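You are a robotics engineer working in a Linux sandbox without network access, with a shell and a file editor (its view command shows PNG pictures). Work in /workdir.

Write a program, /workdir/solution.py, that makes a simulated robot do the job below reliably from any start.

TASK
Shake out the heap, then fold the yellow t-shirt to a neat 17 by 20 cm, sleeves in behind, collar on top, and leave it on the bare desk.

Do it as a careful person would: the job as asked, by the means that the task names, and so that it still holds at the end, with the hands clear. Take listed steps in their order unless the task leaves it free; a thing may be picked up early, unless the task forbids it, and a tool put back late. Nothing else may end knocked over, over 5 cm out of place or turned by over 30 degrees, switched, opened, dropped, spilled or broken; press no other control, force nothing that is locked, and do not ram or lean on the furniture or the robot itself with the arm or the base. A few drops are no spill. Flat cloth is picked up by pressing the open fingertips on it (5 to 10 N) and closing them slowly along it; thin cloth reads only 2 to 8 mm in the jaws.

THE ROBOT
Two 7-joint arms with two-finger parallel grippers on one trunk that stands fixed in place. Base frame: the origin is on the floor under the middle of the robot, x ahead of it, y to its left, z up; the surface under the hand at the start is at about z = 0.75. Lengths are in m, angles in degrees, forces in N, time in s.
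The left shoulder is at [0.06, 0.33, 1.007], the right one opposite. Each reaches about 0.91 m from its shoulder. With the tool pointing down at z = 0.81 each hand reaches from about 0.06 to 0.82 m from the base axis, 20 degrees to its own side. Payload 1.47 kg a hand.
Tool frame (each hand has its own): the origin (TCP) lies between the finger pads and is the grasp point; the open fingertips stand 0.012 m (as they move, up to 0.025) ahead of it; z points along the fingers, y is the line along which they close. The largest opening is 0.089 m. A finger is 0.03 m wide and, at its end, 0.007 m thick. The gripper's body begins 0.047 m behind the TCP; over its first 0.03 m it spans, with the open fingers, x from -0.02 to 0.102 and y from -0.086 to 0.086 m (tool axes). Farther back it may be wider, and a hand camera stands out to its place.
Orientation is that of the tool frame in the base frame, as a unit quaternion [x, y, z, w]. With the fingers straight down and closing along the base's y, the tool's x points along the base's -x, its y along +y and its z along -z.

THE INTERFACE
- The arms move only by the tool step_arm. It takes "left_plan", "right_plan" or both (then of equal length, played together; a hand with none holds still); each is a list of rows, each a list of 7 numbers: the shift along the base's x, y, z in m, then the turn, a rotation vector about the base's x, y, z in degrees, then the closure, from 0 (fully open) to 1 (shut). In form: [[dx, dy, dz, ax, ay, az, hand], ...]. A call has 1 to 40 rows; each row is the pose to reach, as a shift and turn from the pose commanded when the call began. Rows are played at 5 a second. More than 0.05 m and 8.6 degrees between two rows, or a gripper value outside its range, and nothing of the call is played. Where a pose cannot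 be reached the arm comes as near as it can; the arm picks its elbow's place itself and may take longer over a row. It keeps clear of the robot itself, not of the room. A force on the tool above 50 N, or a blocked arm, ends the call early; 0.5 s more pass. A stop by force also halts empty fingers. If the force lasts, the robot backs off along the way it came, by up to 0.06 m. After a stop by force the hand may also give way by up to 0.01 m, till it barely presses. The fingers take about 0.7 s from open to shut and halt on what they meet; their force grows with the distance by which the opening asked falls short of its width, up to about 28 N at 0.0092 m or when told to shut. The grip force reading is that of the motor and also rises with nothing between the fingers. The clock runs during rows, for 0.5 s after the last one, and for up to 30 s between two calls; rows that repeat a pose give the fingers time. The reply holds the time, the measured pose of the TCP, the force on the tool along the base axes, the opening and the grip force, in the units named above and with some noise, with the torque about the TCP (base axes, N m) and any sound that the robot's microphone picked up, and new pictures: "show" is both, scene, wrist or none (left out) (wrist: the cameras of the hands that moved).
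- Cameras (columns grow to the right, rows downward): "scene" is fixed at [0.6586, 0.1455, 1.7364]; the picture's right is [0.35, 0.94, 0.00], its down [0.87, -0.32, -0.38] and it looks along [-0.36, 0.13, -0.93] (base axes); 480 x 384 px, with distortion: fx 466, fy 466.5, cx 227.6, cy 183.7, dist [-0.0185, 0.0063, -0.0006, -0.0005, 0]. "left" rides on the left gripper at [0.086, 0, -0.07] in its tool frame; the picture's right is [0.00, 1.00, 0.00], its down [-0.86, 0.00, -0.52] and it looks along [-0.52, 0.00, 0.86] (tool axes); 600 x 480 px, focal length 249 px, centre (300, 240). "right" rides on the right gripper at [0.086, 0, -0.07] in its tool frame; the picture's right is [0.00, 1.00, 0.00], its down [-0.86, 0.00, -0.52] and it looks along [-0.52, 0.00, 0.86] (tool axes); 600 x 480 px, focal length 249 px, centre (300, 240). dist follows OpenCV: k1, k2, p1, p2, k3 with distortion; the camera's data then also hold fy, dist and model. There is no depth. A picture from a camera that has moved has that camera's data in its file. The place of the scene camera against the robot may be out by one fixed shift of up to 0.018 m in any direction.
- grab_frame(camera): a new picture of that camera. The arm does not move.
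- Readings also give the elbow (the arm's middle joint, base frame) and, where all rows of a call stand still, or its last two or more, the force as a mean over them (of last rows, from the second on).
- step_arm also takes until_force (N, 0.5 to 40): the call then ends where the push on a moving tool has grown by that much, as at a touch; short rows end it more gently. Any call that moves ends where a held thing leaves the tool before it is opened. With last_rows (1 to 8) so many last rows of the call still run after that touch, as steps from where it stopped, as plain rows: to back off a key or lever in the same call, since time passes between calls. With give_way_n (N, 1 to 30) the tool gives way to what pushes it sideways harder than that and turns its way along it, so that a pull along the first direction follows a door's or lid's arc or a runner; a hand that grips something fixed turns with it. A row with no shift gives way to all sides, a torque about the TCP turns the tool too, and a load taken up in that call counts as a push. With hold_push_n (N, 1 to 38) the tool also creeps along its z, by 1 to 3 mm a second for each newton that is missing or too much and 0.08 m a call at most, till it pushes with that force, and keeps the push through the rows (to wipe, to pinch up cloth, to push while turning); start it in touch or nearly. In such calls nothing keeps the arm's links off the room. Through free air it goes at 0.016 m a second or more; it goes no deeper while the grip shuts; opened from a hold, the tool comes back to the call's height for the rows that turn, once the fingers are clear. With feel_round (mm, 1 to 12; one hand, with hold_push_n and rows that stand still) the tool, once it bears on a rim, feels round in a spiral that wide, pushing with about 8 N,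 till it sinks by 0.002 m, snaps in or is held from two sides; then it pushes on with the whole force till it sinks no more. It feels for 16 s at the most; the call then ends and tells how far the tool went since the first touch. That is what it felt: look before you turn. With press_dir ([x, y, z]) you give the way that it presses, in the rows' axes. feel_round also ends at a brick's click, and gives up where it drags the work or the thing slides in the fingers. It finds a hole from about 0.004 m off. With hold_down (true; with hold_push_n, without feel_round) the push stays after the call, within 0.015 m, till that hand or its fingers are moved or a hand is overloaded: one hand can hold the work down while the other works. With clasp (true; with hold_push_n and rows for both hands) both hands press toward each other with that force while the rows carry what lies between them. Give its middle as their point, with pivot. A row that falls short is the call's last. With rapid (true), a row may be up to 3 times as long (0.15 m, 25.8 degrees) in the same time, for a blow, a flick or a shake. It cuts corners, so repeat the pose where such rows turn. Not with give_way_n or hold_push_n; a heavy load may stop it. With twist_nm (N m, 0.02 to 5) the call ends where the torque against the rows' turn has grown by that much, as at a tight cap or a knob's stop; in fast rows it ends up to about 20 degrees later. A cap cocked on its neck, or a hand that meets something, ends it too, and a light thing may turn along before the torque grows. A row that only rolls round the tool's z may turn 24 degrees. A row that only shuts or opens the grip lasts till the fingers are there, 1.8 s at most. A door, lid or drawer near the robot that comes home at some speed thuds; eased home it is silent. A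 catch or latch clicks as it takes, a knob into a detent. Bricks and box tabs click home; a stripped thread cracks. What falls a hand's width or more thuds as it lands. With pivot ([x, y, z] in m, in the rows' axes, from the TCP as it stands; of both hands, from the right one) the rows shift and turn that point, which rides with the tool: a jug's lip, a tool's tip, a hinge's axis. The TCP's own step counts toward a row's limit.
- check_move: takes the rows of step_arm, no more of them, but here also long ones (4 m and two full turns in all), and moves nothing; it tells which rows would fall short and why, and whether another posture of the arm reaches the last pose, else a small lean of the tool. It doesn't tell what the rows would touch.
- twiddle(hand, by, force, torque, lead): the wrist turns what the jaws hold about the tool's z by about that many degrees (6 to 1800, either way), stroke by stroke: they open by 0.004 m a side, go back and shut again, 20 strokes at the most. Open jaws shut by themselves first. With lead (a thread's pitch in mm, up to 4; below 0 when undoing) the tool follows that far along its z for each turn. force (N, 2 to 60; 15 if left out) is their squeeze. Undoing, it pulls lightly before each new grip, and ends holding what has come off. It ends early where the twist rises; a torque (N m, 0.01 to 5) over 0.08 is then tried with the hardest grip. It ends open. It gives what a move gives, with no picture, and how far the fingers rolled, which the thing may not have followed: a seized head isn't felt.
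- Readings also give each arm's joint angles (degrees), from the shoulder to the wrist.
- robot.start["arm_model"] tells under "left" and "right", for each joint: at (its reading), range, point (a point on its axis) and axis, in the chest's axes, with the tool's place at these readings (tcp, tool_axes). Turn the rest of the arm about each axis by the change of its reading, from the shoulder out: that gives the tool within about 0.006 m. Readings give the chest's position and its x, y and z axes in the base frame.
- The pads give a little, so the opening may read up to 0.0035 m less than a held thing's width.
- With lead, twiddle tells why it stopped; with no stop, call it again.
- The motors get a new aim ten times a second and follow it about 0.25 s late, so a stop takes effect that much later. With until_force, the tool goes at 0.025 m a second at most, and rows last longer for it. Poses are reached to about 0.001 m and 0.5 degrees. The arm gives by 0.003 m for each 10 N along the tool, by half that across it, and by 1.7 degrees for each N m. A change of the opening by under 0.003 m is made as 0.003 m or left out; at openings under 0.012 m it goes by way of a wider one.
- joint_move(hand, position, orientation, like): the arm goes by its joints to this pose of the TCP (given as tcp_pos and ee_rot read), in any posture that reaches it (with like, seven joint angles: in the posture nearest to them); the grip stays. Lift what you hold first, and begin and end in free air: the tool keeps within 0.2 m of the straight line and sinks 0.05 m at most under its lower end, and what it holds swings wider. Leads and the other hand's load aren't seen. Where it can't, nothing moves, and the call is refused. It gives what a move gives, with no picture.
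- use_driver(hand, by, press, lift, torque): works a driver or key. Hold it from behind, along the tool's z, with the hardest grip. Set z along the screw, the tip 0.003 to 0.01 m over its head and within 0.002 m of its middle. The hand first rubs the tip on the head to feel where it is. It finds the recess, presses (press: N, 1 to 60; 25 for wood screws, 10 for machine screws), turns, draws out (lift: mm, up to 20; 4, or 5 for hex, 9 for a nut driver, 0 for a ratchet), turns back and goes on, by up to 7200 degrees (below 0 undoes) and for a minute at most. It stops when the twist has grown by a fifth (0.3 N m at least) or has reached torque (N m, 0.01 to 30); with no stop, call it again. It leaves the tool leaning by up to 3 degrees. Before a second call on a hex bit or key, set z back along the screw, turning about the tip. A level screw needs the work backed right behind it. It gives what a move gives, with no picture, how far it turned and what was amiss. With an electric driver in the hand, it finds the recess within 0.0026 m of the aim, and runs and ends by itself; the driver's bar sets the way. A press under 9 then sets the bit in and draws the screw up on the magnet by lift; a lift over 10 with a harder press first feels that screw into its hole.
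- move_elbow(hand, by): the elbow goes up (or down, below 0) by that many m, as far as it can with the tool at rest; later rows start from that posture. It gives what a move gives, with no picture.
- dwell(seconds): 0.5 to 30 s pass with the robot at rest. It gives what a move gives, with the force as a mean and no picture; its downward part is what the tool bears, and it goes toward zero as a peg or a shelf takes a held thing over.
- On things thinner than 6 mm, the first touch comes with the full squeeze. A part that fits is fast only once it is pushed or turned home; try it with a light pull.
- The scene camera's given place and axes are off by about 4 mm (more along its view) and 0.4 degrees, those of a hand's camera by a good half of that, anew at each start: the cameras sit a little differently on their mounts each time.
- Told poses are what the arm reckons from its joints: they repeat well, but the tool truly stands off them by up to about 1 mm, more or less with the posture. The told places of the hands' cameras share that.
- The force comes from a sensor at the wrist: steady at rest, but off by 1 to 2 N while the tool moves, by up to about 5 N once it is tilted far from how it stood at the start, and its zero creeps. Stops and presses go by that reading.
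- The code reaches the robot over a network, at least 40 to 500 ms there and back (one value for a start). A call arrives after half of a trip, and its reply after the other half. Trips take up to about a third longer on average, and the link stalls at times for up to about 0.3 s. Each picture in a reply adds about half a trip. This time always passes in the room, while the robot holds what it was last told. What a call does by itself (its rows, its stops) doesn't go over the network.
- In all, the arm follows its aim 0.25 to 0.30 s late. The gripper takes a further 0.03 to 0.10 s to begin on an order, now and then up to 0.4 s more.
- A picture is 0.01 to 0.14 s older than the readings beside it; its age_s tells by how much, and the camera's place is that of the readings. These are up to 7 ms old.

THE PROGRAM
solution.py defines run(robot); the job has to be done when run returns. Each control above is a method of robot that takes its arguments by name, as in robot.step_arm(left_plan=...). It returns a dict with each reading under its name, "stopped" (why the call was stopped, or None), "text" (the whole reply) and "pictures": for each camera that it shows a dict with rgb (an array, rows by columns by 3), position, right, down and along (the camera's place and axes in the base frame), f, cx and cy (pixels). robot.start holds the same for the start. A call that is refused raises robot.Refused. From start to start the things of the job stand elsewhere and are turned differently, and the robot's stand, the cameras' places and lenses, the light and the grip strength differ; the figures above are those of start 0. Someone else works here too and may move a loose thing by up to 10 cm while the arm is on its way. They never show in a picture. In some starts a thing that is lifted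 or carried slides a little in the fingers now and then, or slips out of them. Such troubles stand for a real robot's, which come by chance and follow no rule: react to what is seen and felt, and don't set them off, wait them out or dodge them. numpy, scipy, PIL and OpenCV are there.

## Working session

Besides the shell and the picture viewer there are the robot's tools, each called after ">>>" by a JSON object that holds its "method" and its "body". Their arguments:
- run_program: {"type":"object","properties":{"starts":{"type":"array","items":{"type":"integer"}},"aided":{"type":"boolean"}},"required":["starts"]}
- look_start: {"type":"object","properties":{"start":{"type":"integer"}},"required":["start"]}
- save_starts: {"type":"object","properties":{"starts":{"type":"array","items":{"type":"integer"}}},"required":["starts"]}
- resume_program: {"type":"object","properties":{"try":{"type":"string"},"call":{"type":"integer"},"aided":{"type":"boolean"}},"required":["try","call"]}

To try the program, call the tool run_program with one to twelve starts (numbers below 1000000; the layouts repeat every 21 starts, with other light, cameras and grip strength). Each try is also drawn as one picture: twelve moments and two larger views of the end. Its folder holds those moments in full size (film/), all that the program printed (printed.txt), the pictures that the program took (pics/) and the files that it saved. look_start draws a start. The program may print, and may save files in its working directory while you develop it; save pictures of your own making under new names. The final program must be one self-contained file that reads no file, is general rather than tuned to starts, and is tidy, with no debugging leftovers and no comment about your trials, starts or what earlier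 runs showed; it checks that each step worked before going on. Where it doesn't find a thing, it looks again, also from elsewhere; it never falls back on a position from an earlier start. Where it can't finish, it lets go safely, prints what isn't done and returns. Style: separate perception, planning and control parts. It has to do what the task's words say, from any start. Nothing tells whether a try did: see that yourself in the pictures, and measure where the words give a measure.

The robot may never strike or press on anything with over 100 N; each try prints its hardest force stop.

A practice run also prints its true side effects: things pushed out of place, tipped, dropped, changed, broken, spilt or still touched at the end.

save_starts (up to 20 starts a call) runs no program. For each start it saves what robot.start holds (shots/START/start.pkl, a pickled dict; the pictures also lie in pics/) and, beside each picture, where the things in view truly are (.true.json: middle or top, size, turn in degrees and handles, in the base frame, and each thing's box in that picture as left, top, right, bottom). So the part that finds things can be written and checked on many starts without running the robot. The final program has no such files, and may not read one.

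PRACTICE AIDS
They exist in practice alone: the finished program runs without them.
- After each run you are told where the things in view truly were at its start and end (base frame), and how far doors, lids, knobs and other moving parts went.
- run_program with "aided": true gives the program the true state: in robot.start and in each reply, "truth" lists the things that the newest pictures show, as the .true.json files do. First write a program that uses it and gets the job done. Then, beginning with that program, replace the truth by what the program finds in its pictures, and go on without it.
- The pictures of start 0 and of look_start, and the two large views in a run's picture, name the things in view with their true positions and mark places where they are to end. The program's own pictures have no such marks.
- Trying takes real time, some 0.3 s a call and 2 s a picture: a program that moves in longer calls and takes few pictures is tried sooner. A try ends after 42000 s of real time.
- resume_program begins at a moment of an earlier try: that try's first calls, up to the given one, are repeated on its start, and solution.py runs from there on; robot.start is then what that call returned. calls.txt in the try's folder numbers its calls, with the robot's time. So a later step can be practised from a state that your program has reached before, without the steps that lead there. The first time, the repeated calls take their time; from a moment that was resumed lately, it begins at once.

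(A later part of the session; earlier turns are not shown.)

View /workdir/dev/m1.png

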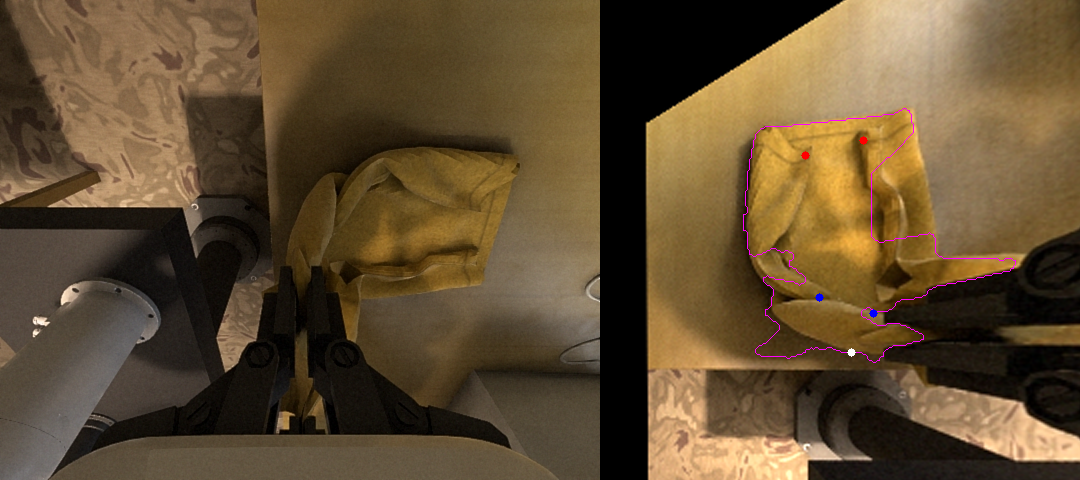

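```bash
cd /workdir; wc -l src/*.py dev/*.py; cat src/a_head.py src/b_see.py
```

```text
    46 src/a_head.py
   227 src/b_fit.py
   208 src/b_see.py
   331 src/c_plan.py
   129 src/d_ctl.py
   388 src/e_job.py
    12 dev/c1.py
    11 dev/c2.py
    78 dev/devhook.py
     8 dev/ed.py
   145 dev/exp10.py
   110 dev/exp11.py
   106 dev/exp13.py
   145 dev/exp14.py
   140 dev/exp15.py
   110 dev/exp16.py
    14 dev/exp9.py
    46 dev/fake.py
    13 dev/fin.py
    13 dev/grid.py
    39 dev/kin.py
   116 dev/lib0.py
    14 dev/looks.py
    15 dev/mont.py
    18 dev/rope.py
    23 dev/seg.py
    10 dev/seq.py
    15 dev/story.py
    18 dev/sum8.py
     9 dev/t_desk.py
    18 dev/t_elbow.py
    12 dev/t_elbow2.py
    29 dev/t_fake.py
    24 dev/t_fit.py
    12 dev/t_heap.py
    12 dev/t_hem.py
    22 dev/t_model.py
    11 dev/t_neck.py
    10 dev/t_plan.py
    10 dev/t_s.py
    28 dev/t_see.py
    13 dev/t_seg.py
    10 dev/tm.py
    11 dev/tr.py
    10 dev/variants.py
    24 dev/vis0.py
     6 dev/wrap.py
  2819 total
"""Shake out a heaped t-shirt and fold it on the desk, sleeves behind, collar on top."""
import contextlib
from collections import namedtuple

import cv2
import numpy as np
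from scipy import ndimage, optimize
from scipy.spatial.transform import Rotation

HANDS = ('left', 'right')
SIDE = {'left': 1, 'right': -1}
DESK_Z = 0.75
UP = np.array([0.0, 0.0, 1.0])


class Setback(Exception):
    """A step did not work; the job goes on from a new look at the desk."""


class Lost(Exception):
    """Something that the job needs is nowhere to be seen."""


def unit(v):
    v = np.asarray(v, float)
    return v / (np.linalg.norm(v) + 1e-12)


def heading(v):
    return float(np.degrees(np.arctan2(v[1], v[0])))


def direction(degrees):
    return np.array([np.cos(np.radians(degrees)), np.sin(np.radians(degrees))])


def left_of(v):
    return np.array([-v[1], v[0]])


def above(xy, height):
    return np.array([xy[0], xy[1], DESK_Z + height])


def other(hand):
    return 'right' if hand == 'left' else 'left'


# ---------------------------------------------------------------- perception

CELL = 0.002                    # the top view's grid: rows run along x, columns along y
GRID_CORNER = np.array([0.1, -0.6])
GRID_SHAPE = (500, 850)
OWN_GRIPPER = np.array([(0, 330), (110, 330), (165, 262), (215, 262), (215, 395), (385, 395), (385, 262),
                        (435, 262), (490, 330), (600, 330), (600, 480), (0, 480)])


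def to_cell(xy):
    return (np.asarray(xy)[..., :2] - GRID_CORNER) / CELL


def to_desk(cell):
    return np.asarray(cell) * CELL + GRID_CORNER


def disc(radius):
    size = 2 * int(round(radius / CELL)) + 1
    return cv2.getStructuringElement(cv2.MORPH_ELLIPSE, (size, size))


def morph(mask, operation, radius):
    return cv2.morphologyEx(mask.astype(np.uint8), operation, disc(radius)) > 0


def largest(mask):
    labels, count = ndimage.label(mask)
    return labels == 1 + np.argmax(np.bincount(labels.ravel())[1:]) if count else mask


def local_mean(values, where, radius, default):
    def blur(image):
        small = cv2.resize(image.astype(np.float32), None, fx=0.2, fy=0.2, interpolation=cv2.INTER_AREA)
        return cv2.resize(cv2.GaussianBlur(small, (0, 0), 0.2 * radius / CELL), GRID_SHAPE[::-1])
    return (blur(values * where) + 0.01 * default) / (blur(where) + 0.01)


class DistanceField:
    """Signed distance to the edge of a mask, below zero inside it."""

    def __init__(self, mask, corner):
        self.corner = np.asarray(corner)
        outside, inside = ndimage.distance_transform_edt(~mask), ndimage.distance_transform_edt(mask)
        self.field = CELL * np.where(mask, 0.5 - inside, outside - 0.5)

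    @classmethod
    def of_polygon(cls, polygon, margin=0.4):
        corner = polygon.min(0) - margin
        mask = np.zeros(((polygon.max(0) + margin - corner) / CELL).astype(int), np.uint8)
        cv2.fillPoly(mask, [np.round((polygon - corner)[:, ::-1] / CELL).astype(np.int32)], 1)
        return cls(mask > 0, corner)

    def __call__(self, points, order=1):
        cells = np.moveaxis((np.atleast_2d(points)[..., :2] - self.corner) / CELL, -1, 0)
        return ndimage.map_coordinates(self.field, cells, order=order, mode='nearest')


def pixel_of(picture, points):
    rays = points - picture['position']
    depth = np.maximum(rays @ picture['along'], 1e-3)
    return (picture['cx'] + picture['f'] * (rays @ picture['right']) / depth,
            picture['cy'] + picture['f'] * (rays @ picture['down']) / depth)


class TopView:
    """A hand camera's picture laid onto the plane of the desk, as colour ratios that shade barely changes."""

    def __init__(self, picture, height=0.003):
        cells = to_desk(np.moveaxis(np.indices(GRID_SHAPE), 0, -1))
        points = np.dstack([cells, np.full(GRID_SHAPE, DESK_Z + height)])
        columns, rows = (c.astype(np.float32) for c in pixel_of(picture, points))
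        clear = np.ones(picture['rgb'].shape[:2], np.uint8)
        cv2.fillPoly(clear, [OWN_GRIPPER], 0)
        self.seen = morph(cv2.remap(clear, columns, rows, cv2.INTER_NEAREST), cv2.MORPH_ERODE, 0.006)
        self.rgb = cv2.remap(np.ascontiguousarray(picture['rgb']), columns, rows, cv2.INTER_LINEAR)
        red, green, blue = np.log(cv2.GaussianBlur(self.rgb.astype(np.float32), (0, 0), 1.0) + 3).transpose(2, 0, 1)
        self.yellow = (red + green) / 2 - blue
        self.redness = red - green
        self.light = green
        self.camera = np.array(picture['position'])


class Cloth:
    """The shirt's outline and print in one top view."""

    def __init__(self, view, mask, printed):
        self.view, self.mask = view, mask
        self.area = mask.sum() * CELL ** 2
        self.points = to_desk(np.argwhere(mask))
        self.centre = self.points.mean(0)
        self.print_points = to_desk(np.argwhere(printed))
        self.print_area = printed.sum() * CELL ** 2
        contour = max(cv2.findContours(mask.astype(np.uint8), cv2.RETR_EXTERNAL, cv2.CHAIN_APPROX_NONE)[0], key=len)
        self.outline = to_desk(contour[:, 0, ::-1])
        self.field = DistanceField(mask, GRID_CORNER)
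        steepness = ndimage.maximum_filter(ndimage.gaussian_gradient_magnitude(view.yellow, 1.0), 3)
        self.whole = bool(view.seen[self.field.field < 0.004].all())
        self.sharpness = float(np.median(steepness[contour[:, 0, 1], contour[:, 0, 0]]))

    def just_inside(self, xy, depth=0.018):
        """The place nearest to xy that lies so deep inside the outline."""
        ring = self.points[np.argsort(np.abs(self.field(self.points) + depth))[:len(self.outline) * 2]]
        return ring[np.argmin(np.linalg.norm(ring - xy, axis=1))]


def find_cloth(view, region=None):
    """The shirt is the large patch that is a good deal yellower than the wood round it."""
    region = view.seen if region is None else view.seen & region
    if not region.any():
        return None
    region = region & (view.light > np.percentile(view.light[region], 75) - 1.4)
    yellow = np.where(region, view.yellow, -1).astype(np.float32)
    solid = cv2.erode(cv2.GaussianBlur(yellow, (0, 0), 1.5), disc(0.012))
    peak = np.sort(solid, axis=None)[-int(0.0015 / CELL ** 2)]
    core = largest(morph(yellow > peak - 0.12, cv2.MORPH_OPEN, 0.004))
    if not core.any():
        return None
    level = np.median(yellow[core])
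    distance = ndimage.distance_transform_edt(~core) * CELL
    around = yellow[region & (distance > 0.02) & (distance < 0.15) & (yellow < level - 0.15)]
    if around.size < 500:
        return None
    wood = np.percentile(around, 75)
    if level - wood < 0.2:
        return None
    threshold = wood + 0.5 * (level - wood)
    for _ in range(4):
        plain = morph(yellow > threshold, cv2.MORPH_OPEN, 0.004)
        labels, _ = ndimage.label(morph(plain, cv2.MORPH_DILATE, 0.004))
        plain &= labels == np.bincount(labels[core]).argmax()
        if not plain.any():
            return None
        bare = region & (yellow < threshold) & ~ndimage.binary_fill_holes(morph(plain, cv2.MORPH_DILATE, 0.006))
        local_wood = local_mean(np.maximum(yellow, wood - 0.15), bare, 0.025, wood)
        threshold = local_wood + max(0.13, 0.42 * np.median((yellow - local_wood)[plain]))
    redness = np.median(view.redness[plain])
    coloured = (view.yellow < wood - 0.3) | (view.redness > redness + 0.25)
    hull = ndimage.binary_fill_holes(morph(plain, cv2.MORPH_CLOSE, 0.02))
    inked = coloured & hull & ~plain
    mask = ndimage.binary_fill_holes(morph(plain | (morph(inked, cv2.MORPH_DILATE, 0.006) & hull),
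                                           cv2.MORPH_CLOSE, 0.003))
    printed = mask & ((view.redness < redness - 0.3) | (view.redness > redness + 0.25))
    cloth = Cloth(view, largest(mask), morph(printed, cv2.MORPH_OPEN, 0.002))
    return cloth if 0.006 < cloth.area < 0.16 and cloth.sharpness > 0.04 else None


def first_edge(views, cloth, axis, sign, band):
    """Goes from the shirt along x (axis 0) or y (axis 1) to the first straight edge that runs through a band."""
    low, high = np.clip(np.round((np.array(band) - GRID_CORNER[1 - axis]) / CELL).astype(int), 0, None)
    strength = np.zeros(GRID_SHAPE[axis])
    hidden = np.moveaxis(morph(cloth.mask, cv2.MORPH_DILATE, 0.03), axis, 0)[:, low:high]
    for view in views:
        seen = np.moveaxis(morph(view.seen, cv2.MORPH_ERODE, 0.008), axis, 0)[:, low:high] & ~hidden
        change = sum(weight * np.abs(ndimage.gaussian_filter(channel, 1.5, order=(1 - axis, axis)))
                     for weight, channel in ((1, view.yellow), (1, view.redness), (0.5, view.light)))
        change = np.moveaxis(change, axis, 0)[:, low:high]
        rows = np.flatnonzero(seen.sum(1) * CELL > 0.08)
        median = np.ma.median(np.ma.array(change[rows], mask=~seen[rows]), axis=1)
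        strength[rows] = np.maximum(strength[rows], median)
    ahead = np.arange(int(to_cell(cloth.centre)[axis]), GRID_SHAPE[axis] if sign > 0 else -1, sign)
    strong = np.flatnonzero(strength[ahead] > 0.045)
    if not strong.size:
        return None
    near = ahead[strong[0]:strong[0] + 6]
    return float(GRID_CORNER[axis] + CELL * near[np.argmax(strength[near])])


class Desk:
    """The desk's edges and the wall at its end, with the distances to what stands on it and to what lies on it."""

    def __init__(self, views, cloth, near, far, left):
        self.near, self.far, self.left = near, far, left
        x, y = np.moveaxis(to_desk(np.moveaxis(np.indices(GRID_SHAPE), 0, -1)), -1, 0)
        strip = (x > near + 0.004) & (x < far - 0.004)
        self.surround = (x > near - 0.07) & (x < far + 0.02) & (y < left)
        bare, thin = np.zeros(GRID_SHAPE, bool), np.zeros(GRID_SHAPE, bool)
        for view in views:
            top = strip & (y < left - 0.004) & view.seen
            wood = top & (view.yellow > np.percentile(view.yellow[top], 60) - 0.12)
            even = top & (ndimage.gaussian_gradient_magnitude(view.yellow, 2) < 0.014)
            labels, count = ndimage.label(morph(even, cv2.MORPH_OPEN, 0.006))
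            share = ndimage.mean(wood, labels, np.arange(count + 1))
            bare |= wood | ((share > 0.3)[labels] & (labels > 0))
            pale = cv2.morphologyEx(view.yellow, cv2.MORPH_BLACKHAT, disc(0.008)) > 0.15
            thin |= pale & morph(top, cv2.MORPH_ERODE, 0.008)
        tall = morph(strip & ~bare, cv2.MORPH_OPEN, 0.03)
        tall |= tall[int(to_cell((far - 0.03, 0))[0])] & (x >= far - 0.03)
        labels, _ = ndimage.label(thin & ~morph(cloth.mask, cv2.MORPH_DILATE, 0.05), np.ones((3, 3)))
        thin = (np.bincount(labels.ravel()) > 80)[labels] & (labels > 0)
        self.clearance = DistanceField(tall | (y > left), GRID_CORNER)
        self.bareness = DistanceField(tall | thin | (y > left), GRID_CORNER)

    def inset(self, xy):
        """How far places lie inside the near and the far edge."""
        x = np.asarray(xy)[..., 0]
        return np.minimum(x - self.near, self.far - x)


def find_edges(views, cloth):
    """The desk's near, far and left edge round the shirt; None for one that is not in view."""
    x, y = cloth.centre
    near = first_edge(views, cloth, 0, -1, (y - 0.3, y + 0.1))
    far = first_edge(views, cloth, 0, 1, (y - 0.2, y + 0.1))
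    left = first_edge(views, cloth, 1, 1, (near or x - 0.1, far or x + 0.25))
    return near, far, left
```

```bash
cd /workdir; cat src/e_job.py; cat dev/variants.py dev/wrap.py dev/devhook.py dev/build.sh
```

```text
class Handler:
    """What the hands do with cloth: look, pinch, shake, stretch, turn over, slide, let go."""

    def __init__(self, hands, plan):
        self.hands, self.plan = hands, plan

    def park_left(self):
        """The left arm is drawn back by its joints, which keeps its elbow turned away from the wall."""
        here, park = self.hands.pose('left'), self.plan.park('left')
        if np.linalg.norm(here.tip - park.tip) > 0.02:
            if here.height < 0.22:
                self.hands.move(self.rise(['left'], 0.24 - here.height))
            self.hands.straighten('left', park, 12)

    def travel(self, goals, grip=None, clear=()):
        """Takes free hands to their goals over everything that is on the desk, and parks the hands in clear."""
        if 'left' in clear:
            self.park_left()
        goals = {**{hand: self.plan.park(hand) for hand in clear}, **goals}
        lift, approach = {}, dict(goals)
        for hand, goal in goals.items():
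            here = self.hands.pose(hand)
            if np.linalg.norm((here.tip - goal.tip)[:2]) < 0.03:
                continue
            room = self.plan.desk.clearance(np.linspace(here.tip, goal.tip, 12))
            height = 0.09 if room.min() > min(0.13, room[0], room[-1]) - 0.01 else THINGS_HEIGHT + 0.02
            for pose, stage in ((here, lift), (goal, approach)):
                if pose.height < height - 0.02:
                    stage[hand] = self.plan.pose(hand, above(pose.tip, height), pose.yaw, pose.tilt)
        self.hands.move(*([lift] if lift else []), approach, goals, grip=grip, stride=0.048)

    def view(self, hand, xy, height, clear=(), thickness=0.003):
        pose = self.plan.look(hand, xy, height)
        self.travel({hand: pose}, OPEN, clear)
        for arm in (hand, *clear):
            self.hands.keep_upright(arm)
        return find_cloth(TopView(self.hands.picture(hand), thickness), self.plan.desk.surround)

    def look(self, xy, height=0.4, thickness=0.003):
        """The whole shirt as seen from over it; it is sought along the desk if it is not near xy."""
        desk = self.plan.desk
        elsewhere = [np.array([(desk.near + desk.far) / 2, desk.left - back]) for back in (0.5, 0.2, 0.8)]
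        for _ in range(5):
            cloth = self.view('left', xy, height, ['right'], thickness)
            if cloth is not None and (cloth.whole or np.linalg.norm(cloth.centre - xy) < 0.04 < height - 0.35):
                return cloth
            if cloth is None and not elsewhere:
                break
            xy, height = elsewhere.pop(0) if cloth is None else cloth.centre, 0.42
        raise Lost('the shirt is not to be seen on the desk')

    def check_hold(self, hands):
        if not all(self.hands.holds(hand) for hand in hands):
            raise Setback('a hand holds no cloth')

    def pinch(self, poses, inward, opening=0.035, clear=()):
        """Presses the open fingertips on the cloth and closes them along it; one that gets none tries farther in."""
        wide, narrow = closure(opening), closure(0.013)
        for _ in range(3):
            self.travel({hand: pose.shifted(0.025 * UP) for hand, pose in poses.items()}, wide, clear)
            for hand, pose in poses.items():
                if not self.hands.move({hand: pose.shifted(-0.01 * UP)}, until_force=3, stride=0.014):
                    raise Setback('the fingers felt no desk')
            self.hands.step({hand: [[0] * 6 + [grip] for grip in ((wide + narrow) / 2, narrow)] for hand in poses},
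                            hold_push_n=7)
            self.hands.step({hand: [[0, 0, rise, 0, 0, 0, SHUT] for rise in (0.004, 0.005)] for hand in poses})
            poses = {hand: pose.shifted(np.r_[0.007 * unit(inward - pose.tip[:2]), 0])
                     for hand, pose in poses.items() if not self.hands.holds(hand)}
            if not poses:
                return
            clear = ()
        raise Setback('the fingers got no hold of the cloth')

    def rise(self, hands, by, shift=(0, 0)):
        poses = {hand: self.hands.pose(hand) for hand in hands}
        return {hand: self.plan.pose(hand, p.tip + (*shift, by), p.yaw, p.tilt) for hand, p in poses.items()}

    def let_go(self, hands, opening=0.03, sweep=(0, 0)):
        self.hands.move({hand: self.hands.pose(hand) for hand in hands}, grip=closure(opening))
        self.hands.move(self.rise(hands, 0.005, sweep), self.rise(hands, 0.07, sweep), stride=0.03)

    def shake(self, hands, ahead=0.0):
        jerk, rest = [ahead, 0, -0.1, 0, 0, 0, SHUT], [0] * 6 + [SHUT]
        self.hands.step({hand: [jerk, rest, jerk] + 4 * [rest] for hand in hands}, rapid=True)
        self.check_hold(hands)

    def stretch(self, lie, along, height, span, limit):
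        """Moves the hands apart till the cloth between them pulls; gives their distance."""
        poses = self.plan.pair(lie, along, height, span + 0.04)

        def pull_at(distance, rows):
            tips = self.plan.pair(lie, along, height, distance)
            self.hands.move(*rows * [{hand: poses[hand]._replace(tip=tips[hand].tip) for hand in HANDS}])
            self.check_hold(HANDS)
            return (self.hands.force('left') - self.hands.force('right'))[:2] @ lie.across / 2
        slack = pull_at(span, 3)
        while span < limit:
            span += 0.012
            if pull_at(span, 2) - slack > 0.9:
                break
        return span

    def lay(self, track):
        self.hands.move(*3 * track[:1])
        self.hands.move(*track[1:], stride=0.045)
        self.let_go(HANDS)

    def lay_over(self, track, sweep):
        """Carries a held edge along a track and strokes it on a little while letting go."""
        self.hands.move(*track, stride=0.03)
        hands = list(track[0])
        self.check_hold(hands)
        self.let_go(hands, 0.022, sweep * unit((track[-1][hands[0]].tip - track[0][hands[0]].tip)[:2]))

    def slide(self, xy, shift):
        """Moves the whole shirt along the desk under the left hand's fingertips."""
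        pose = self.plan.touching('left', xy + shift)['left'].shifted((*-shift, 0))
        self.travel({'left': pose.shifted(0.035 * UP)}, closure(0.03))
        self.hands.move({'left': pose.shifted(-0.01 * UP)}, until_force=1.5, stride=0.014)
        self.hands.move({'left': self.hands.pose('left').shifted((*shift, 0))}, stride=0.015,
                        hold_push_n=3, press_dir=[0, 0, -1])
        self.hands.move(self.rise(['left'], 0.08))

    def put_down(self):
        """Frees the hands; cloth that hangs in them is first taken over the desk and lowered."""
        holding = [hand for hand in HANDS if self.hands.holds(hand)]
        poses = [self.hands.pose(hand) for hand in holding]
        if any(pose.height > 0.06 or self.plan.desk.inset(pose.tip) < 0 for pose in poses):
            middle = self.plan.sheet_end.spread((-0.12, 0))
            apart = np.linalg.norm(poses[0].tip - poses[-1].tip) / 2
            for height in (max(0.3, poses[0].height), 0.1):
                tips = {hand: above(middle + (0, SIDE[hand] * apart), height) for hand in holding}
                goals = self.plan.both(tips) if len(tips) > 1 else {
                    holding[0]: self.plan.pose(holding[0], tips[holding[0]]),
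                    other(holding[0]): self.plan.park(other(holding[0]))}
                with contextlib.suppress(*self.hands.troubles):
                    self.hands.move(goals)
        self.hands.step({hand: [[0] * 6 + [min(self.hands.grip[hand], closure(0.04))]] for hand in HANDS})
        self.hands.raise_straight(0.2)


# ---------------------------------------------------------------- the job

WIDTH, LENGTH, TOLERANCE = 0.17, 0.20, 0.02
MOST_STEPS, MOST_FOLDINGS = 30, 3
TIP_FIRST = True
COLLAR_DEPTH = 0.02

Flap = namedtuple('Flap', 'band folded landing slant')
SLEEVE = Flap(band=(0.235, 0.26), folded=0.12, landing=None, slant=0.02)
HEM_CORNER = Flap(band=(0.05, 0.06), folded=0.098, landing=0.045, slant=0)
FLAP_ORDER = (SLEEVE, HEM_CORNER)


def survey(hands):
    """Looks along the desk with the left hand's camera till the shirt and the desk's edges are found."""
    hands.raise_straight(0.36)
    y = min(hands.pose('left').tip[1], 0.4) - 0.04
    hands.straighten('right', Pose(np.array([0.35, -0.36, 1.1]), 0, 10))
    hands.straighten('left', Pose(np.array([0.42, y, 1.2]), 0, 20))
    views = [TopView(hands.picture('left'))]
    cloth, reach = find_cloth(views[0]), Reach(y + 0.15)
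    for x, aside in ((0.55, -0.2), (0.68, -0.1), (0.4, -0.1), (0.55, -0.4)):
        if cloth is None:
            hands.move({'left': reach.look('left', np.array([x, y + aside]), 0.44)})
            views.append(TopView(hands.picture('left')))
            cloth = find_cloth(views[-1])
    if cloth is None:
        raise Lost('the shirt is not to be seen')
    reach = Reach(max(reach.wall, cloth.centre[1] + 0.1))
    for count, shift in enumerate(((0.05, -0.5), (0.05, -0.2), (-0.05, -0.1), (0.17, -0.1))):
        hands.move({'left': reach.look('left', cloth.centre + shift, 0.44)}, stride=0.048)
        views.append(TopView(hands.picture('left')))
        edges = find_edges(views, cloth) if count else [None]
        if None not in edges:
            return Desk(views, cloth, *edges), cloth
    raise Lost("the desk's edges are not to be seen")


class Job:
    """Looks at the shirt and takes the step that its state calls for, till it is folded."""

    def __init__(self, robot):
        self.hands = Hands(robot)
        desk, cloth = survey(self.hands)
        self.plan = Planner(desk)
        self.handler = Handler(self.hands, self.plan)
        self.place = cloth.centre
        self.tried, self.steps, self.foldings = [], [], 0

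    def run(self):
        """Gives what is amiss at the end, or None."""
        fault = 'the shirt is not spread out'
        for _ in range(MOST_STEPS):
            if not fault or self.foldings == MOST_FOLDINGS:
                break
            try:
                step, *arguments = self.choose(Sheet(self.handler.look(self.place)))
                self.steps = [step] if step == self.shake_out else self.steps + [step]
                fault = step(*arguments)
            except self.hands.troubles as trouble:
                print('Setback:', trouble)
                fault = 'the shirt is not folded'
                self.handler.put_down()
        return fault

    def choose(self, sheet):
        """The next step and its arguments; no way of spreading the shirt is tried more than twice running."""
        cloth, lie, hem = sheet.cloth, sheet.lie, sheet.hem
        self.place = cloth.centre
        if not self.steps:
            return self.shake_out, *self.plan.first_hold(self.corners(sheet), self.tried)
        if hem and hem.along @ self.plan.spot.along > 0.8 and not sheet.hem_front_up():
            if sheet.lies_open() and self.plan.suits(hem):
                return self.fold, cloth, hem
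            if self.steps[-2:] != 2 * [self.draw_out] and self.plan.margin(self.plan.hem_holds(hem)) > -0.022:
                return self.draw_out, cloth, hem
        if lie is not None and self.steps.count(self.lay_by_sleeves) < 2:
            sleeves = {side: cloth.just_inside(lie.place(SLEEVE_HOLD * (1, side))) for side in (-1, 1)}
            is_front_up = unit(sleeves[1] - sleeves[-1])[1] > 0 if sheet.front_up is None else sheet.front_up
            holds = {hand: sleeves[side_for(hand, is_front_up)] for hand in HANDS}
            if (unit(holds['left'] - holds['right'])[1] > 0.3
                    and self.plan.margin(self.plan.touching_both(holds)) > -0.022):
                return self.lay_by_sleeves, holds
        return self.shake_out, *self.plan.first_hold(self.corners(sheet), self.tried)

    @staticmethod
    def corners(sheet):
        """(hand, place, cost) for picking the shirt up; cheap are those that will lay it on its front."""
        cloth, lie = sheet.cloth, sheet.lie
        choices = [(hand, xy, share) for hand in HANDS for xy, share in jutting_corners(cloth)]
        if lie is not None and sheet.front_up is not None:
            choices += [(hand, cloth.just_inside(lie.place((0.262, 0.21 * side_for(hand, sheet.front_up)))), -0.4)
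                        for hand in HANDS]
        if sheet.hem:
            choices += [(hand, sheet.hem.spread((0.016, 0.13 * side_for(hand, sheet.hem_front_up()))), -0.45)
                        for hand in HANDS]
        return choices

    def shake_out(self, hand, xy):
        """Lifts and shakes the shirt by a corner, gives its far end to the other hand and lays it down stretched."""
        plan, handler, end = self.plan, self.handler, self.plan.sheet_end
        self.tried = self.tried[-2:] + [xy]
        handler.pinch(plan.touching(hand, xy), self.place, clear=[other(hand)])
        self.hands.move(handler.rise([hand], 0.3, (0, -0.04 * SIDE[hand])))
        for turns_left in (2, 1, 0):
            middle, free = plan.trail_middle[hand], other(hand)
            if free == 'left':
                handler.park_left()
            self.hands.move({hand: plan.pose(hand, above(middle + (0, 0.05 * SIDE[hand]), 0.56), tilt=20),
                             free: plan.park(free)})
            handler.shake([hand])
            self.hands.move(*plan.trail(hand), stride=0.045)
            self.place = middle
            cloth = handler.view(free, middle - (0, 0.13 * SIDE[hand]), 0.33)
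            handler.check_hold([hand])
            if cloth is None:
                raise Setback("the shirt's free end is not to be seen")
            held = self.hands.pose(hand).tip[:2]
            far_end = inside_of(cloth, cloth.outline[np.argmax(np.linalg.norm(cloth.outline - held, axis=1))])
            handler.pinch(plan.touching(free, far_end), held)
            span = max(0.2, np.linalg.norm(far_end - held) - 0.04)
            self.hands.move(handler.rise([free], 0.06), plan.pair(end, -0.12, 0.2, span))
            span = handler.stretch(end, -0.12, 0.42, span, 0.46)
            if span > 0.36 or not turns_left:
                break
            self.hands.move({hand: self.hands.pose(hand)}, grip=OPEN)
            hand = free
        handler.shake(HANDS, 0.04)
        handler.lay(plan.laying(end, 0.26, span))
        self.place = end.spread((-0.12, 0))
        return 'the shirt is not spread out'

    def lay_by_sleeves(self, holds):
        """Shakes the shirt by both sleeves and lays it on its front, the hem away from the robot."""
        plan, handler, end = self.plan, self.handler, self.plan.sleeves_end
        handler.pinch(plan.touching_both(holds), self.place)
        self.hands.move(plan.both({hand: above(xy, 0.2) for hand, xy in holds.items()}))
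        span = min(np.linalg.norm(holds['left'] - holds['right']), 2 * SLEEVE_HOLD[1]) - 0.04
        span = handler.stretch(end, -0.1, 0.48, max(0.22, span), 2 * SLEEVE_HOLD[1] + 0.04)
        handler.shake(HANDS, 0.04)
        handler.lay(plan.laying(end, SLEEVE_HOLD[0], span))
        self.place = end.spread((-0.13, 0))
        return 'the shirt is not spread out'

    def draw_out(self, cloth, hem):
        """Opens the collar and the sleeves by lifting the hem, and draws the shirt out flat."""
        plan, handler = self.plan, self.handler
        handler.pinch(plan.hem_holds(hem), hem.middle, 0.03)
        tip = (self.steps[-2] != self.draw_out) == TIP_FIRST
        self.hands.move(handler.rise(HANDS, 0.04), *plan.tipping(hem, topmost(cloth, hem, 0)) if tip else plan.hanging())
        handler.check_hold(HANDS)
        self.hands.move(*plan.drawing_out(plan.spot))
        handler.let_go(HANDS)
        self.place = plan.spot.middle
        return 'the shirt is not folded'

    def fold(self, cloth, lie):
        self.foldings += 1
        for flap in FLAP_ORDER:
            for side in (-1, 1):
                cloth, lie = self.fold_flap(cloth, lie, flap, side)
        cloth, lie = self.fold_across(cloth, centred(cloth, lie))
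        return self.fault_of(cloth, lie)

    def fold_flap(self, cloth, lie, flap, side):
        """Turns a sleeve or a corner of the hem in over the back, till it stays there."""
        for _ in range(3):
            along, across = outermost(cloth, lie, side, flap.band)
            if across < flap.folded:
                return cloth, lie
            start = (along, across - 0.008)
            end = (along + flap.slant, flap.landing or 2 * SIDE_HINGE + HOOK - across)
            _, hand, yaw = self.plan.side_fold(lie, side, start, end)
            start, end = (lie.spread(np.multiply(own, (1, side))) for own in (start, end))
            poses = self.plan.touching(hand, start, yaw)
            pose = poses[hand]
            track = self.plan.carry(hand, arc(pose.tip + 0.006 * UP, pose.tip[:2] + end - start, pose.height + 0.016),
                                    yaw, pose.tilt)
            try:
                self.handler.pinch(poses, end, 0.03, [other(hand)])
                self.handler.lay_over(track, 0.015)
            except Setback as trouble:
                print('Setback:', trouble)
                self.handler.let_go([hand])
            before, cloth = cloth, self.handler.look(lie.middle, 0.32)
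            lie = follow(before, lie, cloth, lambda _, across: side * across < 0.04, lie)
        if outermost(cloth, lie, side, flap.band)[1] > flap.folded:
            raise Setback('a side of the shirt does not stay folded')
        return cloth, lie

    def fold_across(self, cloth, lie):
        """Turns the collar half over onto the hem half, with both hands."""
        def tops():
            return {hand: topmost(cloth, lie, -SIDE[hand] * COLLAR_HOLD) for hand in HANDS}
        lack = 0.018 - min(self.plan.desk.inset(lie.spread((top, -SIDE[hand] * COLLAR_HOLD)))
                           for hand, top in tops().items())
        if lack > 0.004:
            self.handler.slide(lie.spread((0.1, 0)), -lie.along * (lack + 0.006))
            cloth = self.handler.look(lie.middle - lie.along * lack, 0.32)
            lie = centred(cloth, lie)
        if min(tops().values()) < 0.3:
            raise Setback('the collar end does not lie open')
        plan, handler = self.plan, self.handler
        hold = np.mean(list(tops().values())) - COLLAR_DEPTH
        poses = plan.at_shoulders(lie, hold, skew=tops()['left'] - tops()['right'])
        apart = {hand: np.r_[-0.07 * SIDE[hand] * lie.across, 0.11] for hand in HANDS}
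        handler.travel({hand: pose.shifted(apart[hand]) for hand, pose in poses.items()})
        handler.pinch(poses, lie.middle, 0.04)
        drawn = plan.drawn(lie, hold)
        self.hands.move({hand: pose.shifted(0.015 * UP) for hand, pose in poses.items()},
                        *plan.collar_raising(drawn, hold), stride=0.03)
        handler.check_hold(HANDS)
        hem_half = find_cloth(TopView(self.hands.picture('left'), 0.006), plan.desk.surround)
        if hem_half is not None:
            seen = follow(cloth, lie, hem_half, lambda along, _: along < 0.11, drawn)
            print('NOTE drawn', (drawn.own(seen.spread((0, 0))) * 1e3).round(), round(heading(drawn.own(drawn.middle + seen.along) - SHIRT_MIDDLE)), round(seen.error * 1e3, 1))
            drawn = seen if seen.error < 0.008 else drawn
        handler.lay_over(plan.collar_laying(drawn, hold), 0.02)
        self.hands.move({hand: self.hands.pose(hand).shifted(apart[hand]) for hand in HANDS})
        self.place = drawn.spread((0.1, 0))
        return handler.look(self.place, 0.3, 0.012), drawn

    def fault_of(self, cloth, lie):
        package = Package(cloth, lie)
        print(f'Folded to {100 * package.width:.1f} by {100 * package.length:.1f} cm.')
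        if max(abs(package.width - WIDTH), abs(package.length - LENGTH)) > TOLERANCE or package.fullness < 0.85:
            return 'the folded shirt is not a neat 17 by 20 cm'
        if not package.front_up:
            return 'the collar is not on top'
        if self.plan.desk.inset(cloth.outline).min() < 0 or self.plan.desk.bareness(cloth.outline).min() < 0:
            return 'the folded shirt is not on the bare desk'
        return None


def run(robot):
    job = None
    try:
        job = Job(robot)
        fault = job.run()
    except (Lost, Setback, robot.Refused) as trouble:
        fault = str(trouble)
    if job is not None:
        with contextlib.suppress(*job.hands.troubles):
            job.handler.travel({}, OPEN, HANDS)
    print(f'Not done: {fault}.' if fault else 'Done: the shirt lies folded on the desk.')
LIMIT=300
def setup(G,n,run):
    G['MOST_FOLDINGS']=1; F=G['Flap']; S=G['SLEEVE']
    G['TIP_FIRST']=(n//21)%2==0
    return run
def resumed(G,job,run):
    def go():
        c=job.handler.look(job.plan.spot.middle,.32); l=G['centred'](c,G['Lie']([*c.centre,job.plan.spot.numbers[2]]))
        job.fault_of(*job.fold_across(c,l))
    job.run=go


import sys; sys.path.insert(0,'/workdir/dev')
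import devhook
_run=run
def run(robot): devhook.wrap(globals(),_run,robot)
import time,os,pickle,traceback,builtins,numpy as np
T0=time.time()
def log(*a):
    with open('log.txt','a') as f: builtins.print(*a,file=f)
def startno(): return int(os.getcwd().split('start')[-1].split('_')[0])
def runno(): return int(os.path.basename(os.getcwd()).split('_')[0])
class Spy:
    """wraps robot, logs every call"""
    def __init__(s,r): s._r=r; s.start=r.start; s.Refused=r.Refused; s.truth={}; s.n=0; s._see(r.start)
    def _see(s,r):
        for t in r.get('truth') or []: s.truth[t['name']]=t
    @property
    def shirt(s): return s.truth.get('yellow t-shirt')
    def __getattr__(s,k):
        f=getattr(s._r,k)
        def g(**kw):
            r=f(**kw); s.n+=1; s._see(r)
            who=[x.name for x in traceback.extract_stack()[:-1] if x.filename.endswith('solution.py') or 'exp' in x.filename]
            if 'left_tcp_pos' in r and k!='grab_frame':
                log(f"#{s.n} [{time.time()-T0:.0f}] t={r['time_s']} {'/'.join(who[-4:-1])}",*[f"{h[0]}:{r[h+'_tcp_pos']} F{r[h+'_wrist_force']} w{r[h+'_gripper_width']} g{r[h+'_grip_force']} q{[round(x) for x in r[h+'_joint angles']]}" for h in ('left','right') if h+'_plan' in kw or kw.get('hand')==h])
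                ex=[l for l in r['text'].split('\n') if l.strip() and not l.startswith(('left_','right_','chest','time_s','left joints','right joints','hardest press','stops so far')) and 'as much as was asked' not in l]
                if ex: log('   TEXT',[e[:300] for e in ex])
            else:
                log(f"#{s.n} {k} {kw.get('camera')}")
            return r
        return g
def guard(f,robot):
    try: f(Spy(robot))
    except Exception: log(traceback.format_exc()); builtins.print('EXC',traceback.format_exc().strip().split('\n')[-1][:150])
CEN={0:(.515,.094),1:(.515,-.106),2:(.515,-.106),5:(.465,.244),7:(.615,.094),8:(.415,.194),10:(.715,-.106),11:(.515,.294),13:(.565,.144),14:(.515,-.006),15:(.565,-.056),16:(.565,-.056),17:(.665,-.056),18:(.565,-.106)}
def known_desk(G,n=None):
    cx,cy=CEN.get((startno() if n is None else n)%21,(.665,-.156)); D=G['Desk'].__new__(G['Desk']); D.near,D.far,D.left=cx-.223,cx+.223,cy+.64
    x,y=np.moveaxis(G['to_desk'](np.moveaxis(np.indices(G['GRID_SHAPE']),0,-1)),-1,0); u,v=x-D.near,y-cy
    D.surround=(x>D.near-.07)&(x<D.far+.02)&(y<D.left)
    t=(y>D.left)|(v<-.4)|((u>.285)&(v<-.08)); D.clearance=G['DistanceField'](t,G['GRID_CORNER'])
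    D.bareness=G['DistanceField'](t|((np.hypot(u-.425,v-.095)<.035)&(u<.44)),G['GRID_CORNER']); return D
class TimeUp(BaseException): pass
def wrap(G,run,robot):
    S=Spy(robot); st=dict(k=0,tag='survey'); Job,Handler,Hands=G['Job'],G['Handler'],G['Hands']
    import importlib,variants; importlib.reload(variants); log('VARIANT',variants.setup(G,startno(),runno()))
    if not hasattr(Hands,'_pic'):
        Hands._pic=Hands.picture; Job._orig={n:getattr(Job,n) for n in ('shake_out','lay_by_sleeves','draw_out','fold','fold_flap','fold_across','choose','fault_of')}
    def picture(self,hand):
        p=Hands._pic(self,hand); st['k']+=1
        pickle.dump((p,S.shirt,S.n),open(f"look{st['k']:02d}_{st['tag']}.pkl",'wb')); log('LOOK',st['k'],st['tag'],'call',S.n); return p
    Hands.picture=picture
    def patch(n):
        f=Job._orig[n]
        def g(self,*a):
            t=self.hands.reading['time_s']
            if n=='choose':
                s=a[0]; log('SHEET a%.0f'%(s.cloth.area*1e3),'lie',s.lie and round(s.lie.error*1e3,1),'hem',s.hem and round(s.hem.error*1e3,1),'front',s.front_up,'print %.0f'%(s.cloth.print_area*1e4))
                if t-robot.start['time_s']>variants.LIMIT: raise TimeUp
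            elif n=='fold_across':
                c,l=a; o=l.own(c.points); log('NOTE edges',*[ '/'.join('%.0f'%(1e3*x) for x in np.percentile(o[np.abs(o[:,0]-q)<.004,1],[0,100])) for q in np.arange(.02,.33,.05)]); log('STEP',n,t); st['tag']='X'
            elif n=='fault_of':
                p=G['Package'](*a); log('PACKAGE',{k:round(float(v),3) for k,v in vars(p).items()})
            else:
                log('STEP',n,t,*[x for x in a if isinstance(x,(str,int)) or type(x).__name__=='Flap']); st['tag']={'shake_out':'S1','lay_by_sleeves':'S2','draw_out':'S3','fold':'F','fold_flap':'F','fold_across':'X'}[n]
            r=f(self,*a)
            if n=='fault_of': log('FAULT',r,t)
            return r
        setattr(Job,n,g)
    for n in Job._orig: patch(n)
    if robot.start['time_s']>1:
        G.setdefault('_survey',G['survey']); G['survey']=lambda hands:(known_desk(G),type('C',(),dict(centre=None)))
        if not hasattr(Job,'_init'): Job._init=Job.__init__
        def init(self,r):
            Job._init(self,r); self.place=self.plan.spot.middle; self.steps=[self.shake_out]; variants.resumed(G,self,runno())
        Job.__init__=init
    def quiet(*a):
        if str(a[0]).startswith('NOTE'): return log(*a)
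        log('PRINT',*a)
        if not str(a[0]).startswith('Setback'): builtins.print(*a)
    G['print']=quiet
    try: run(S)
    except TimeUp: log('TIMEUP'); builtins.print('time up')
    except Exception: log(traceback.format_exc()); builtins.print('EXC',traceback.format_exc().strip().split('\n')[-1][:150])
cd /workdir; cat src/a_head.py src/b_see.py src/b_fit.py src/c_plan.py src/d_ctl.py "$@" > solution.py
```

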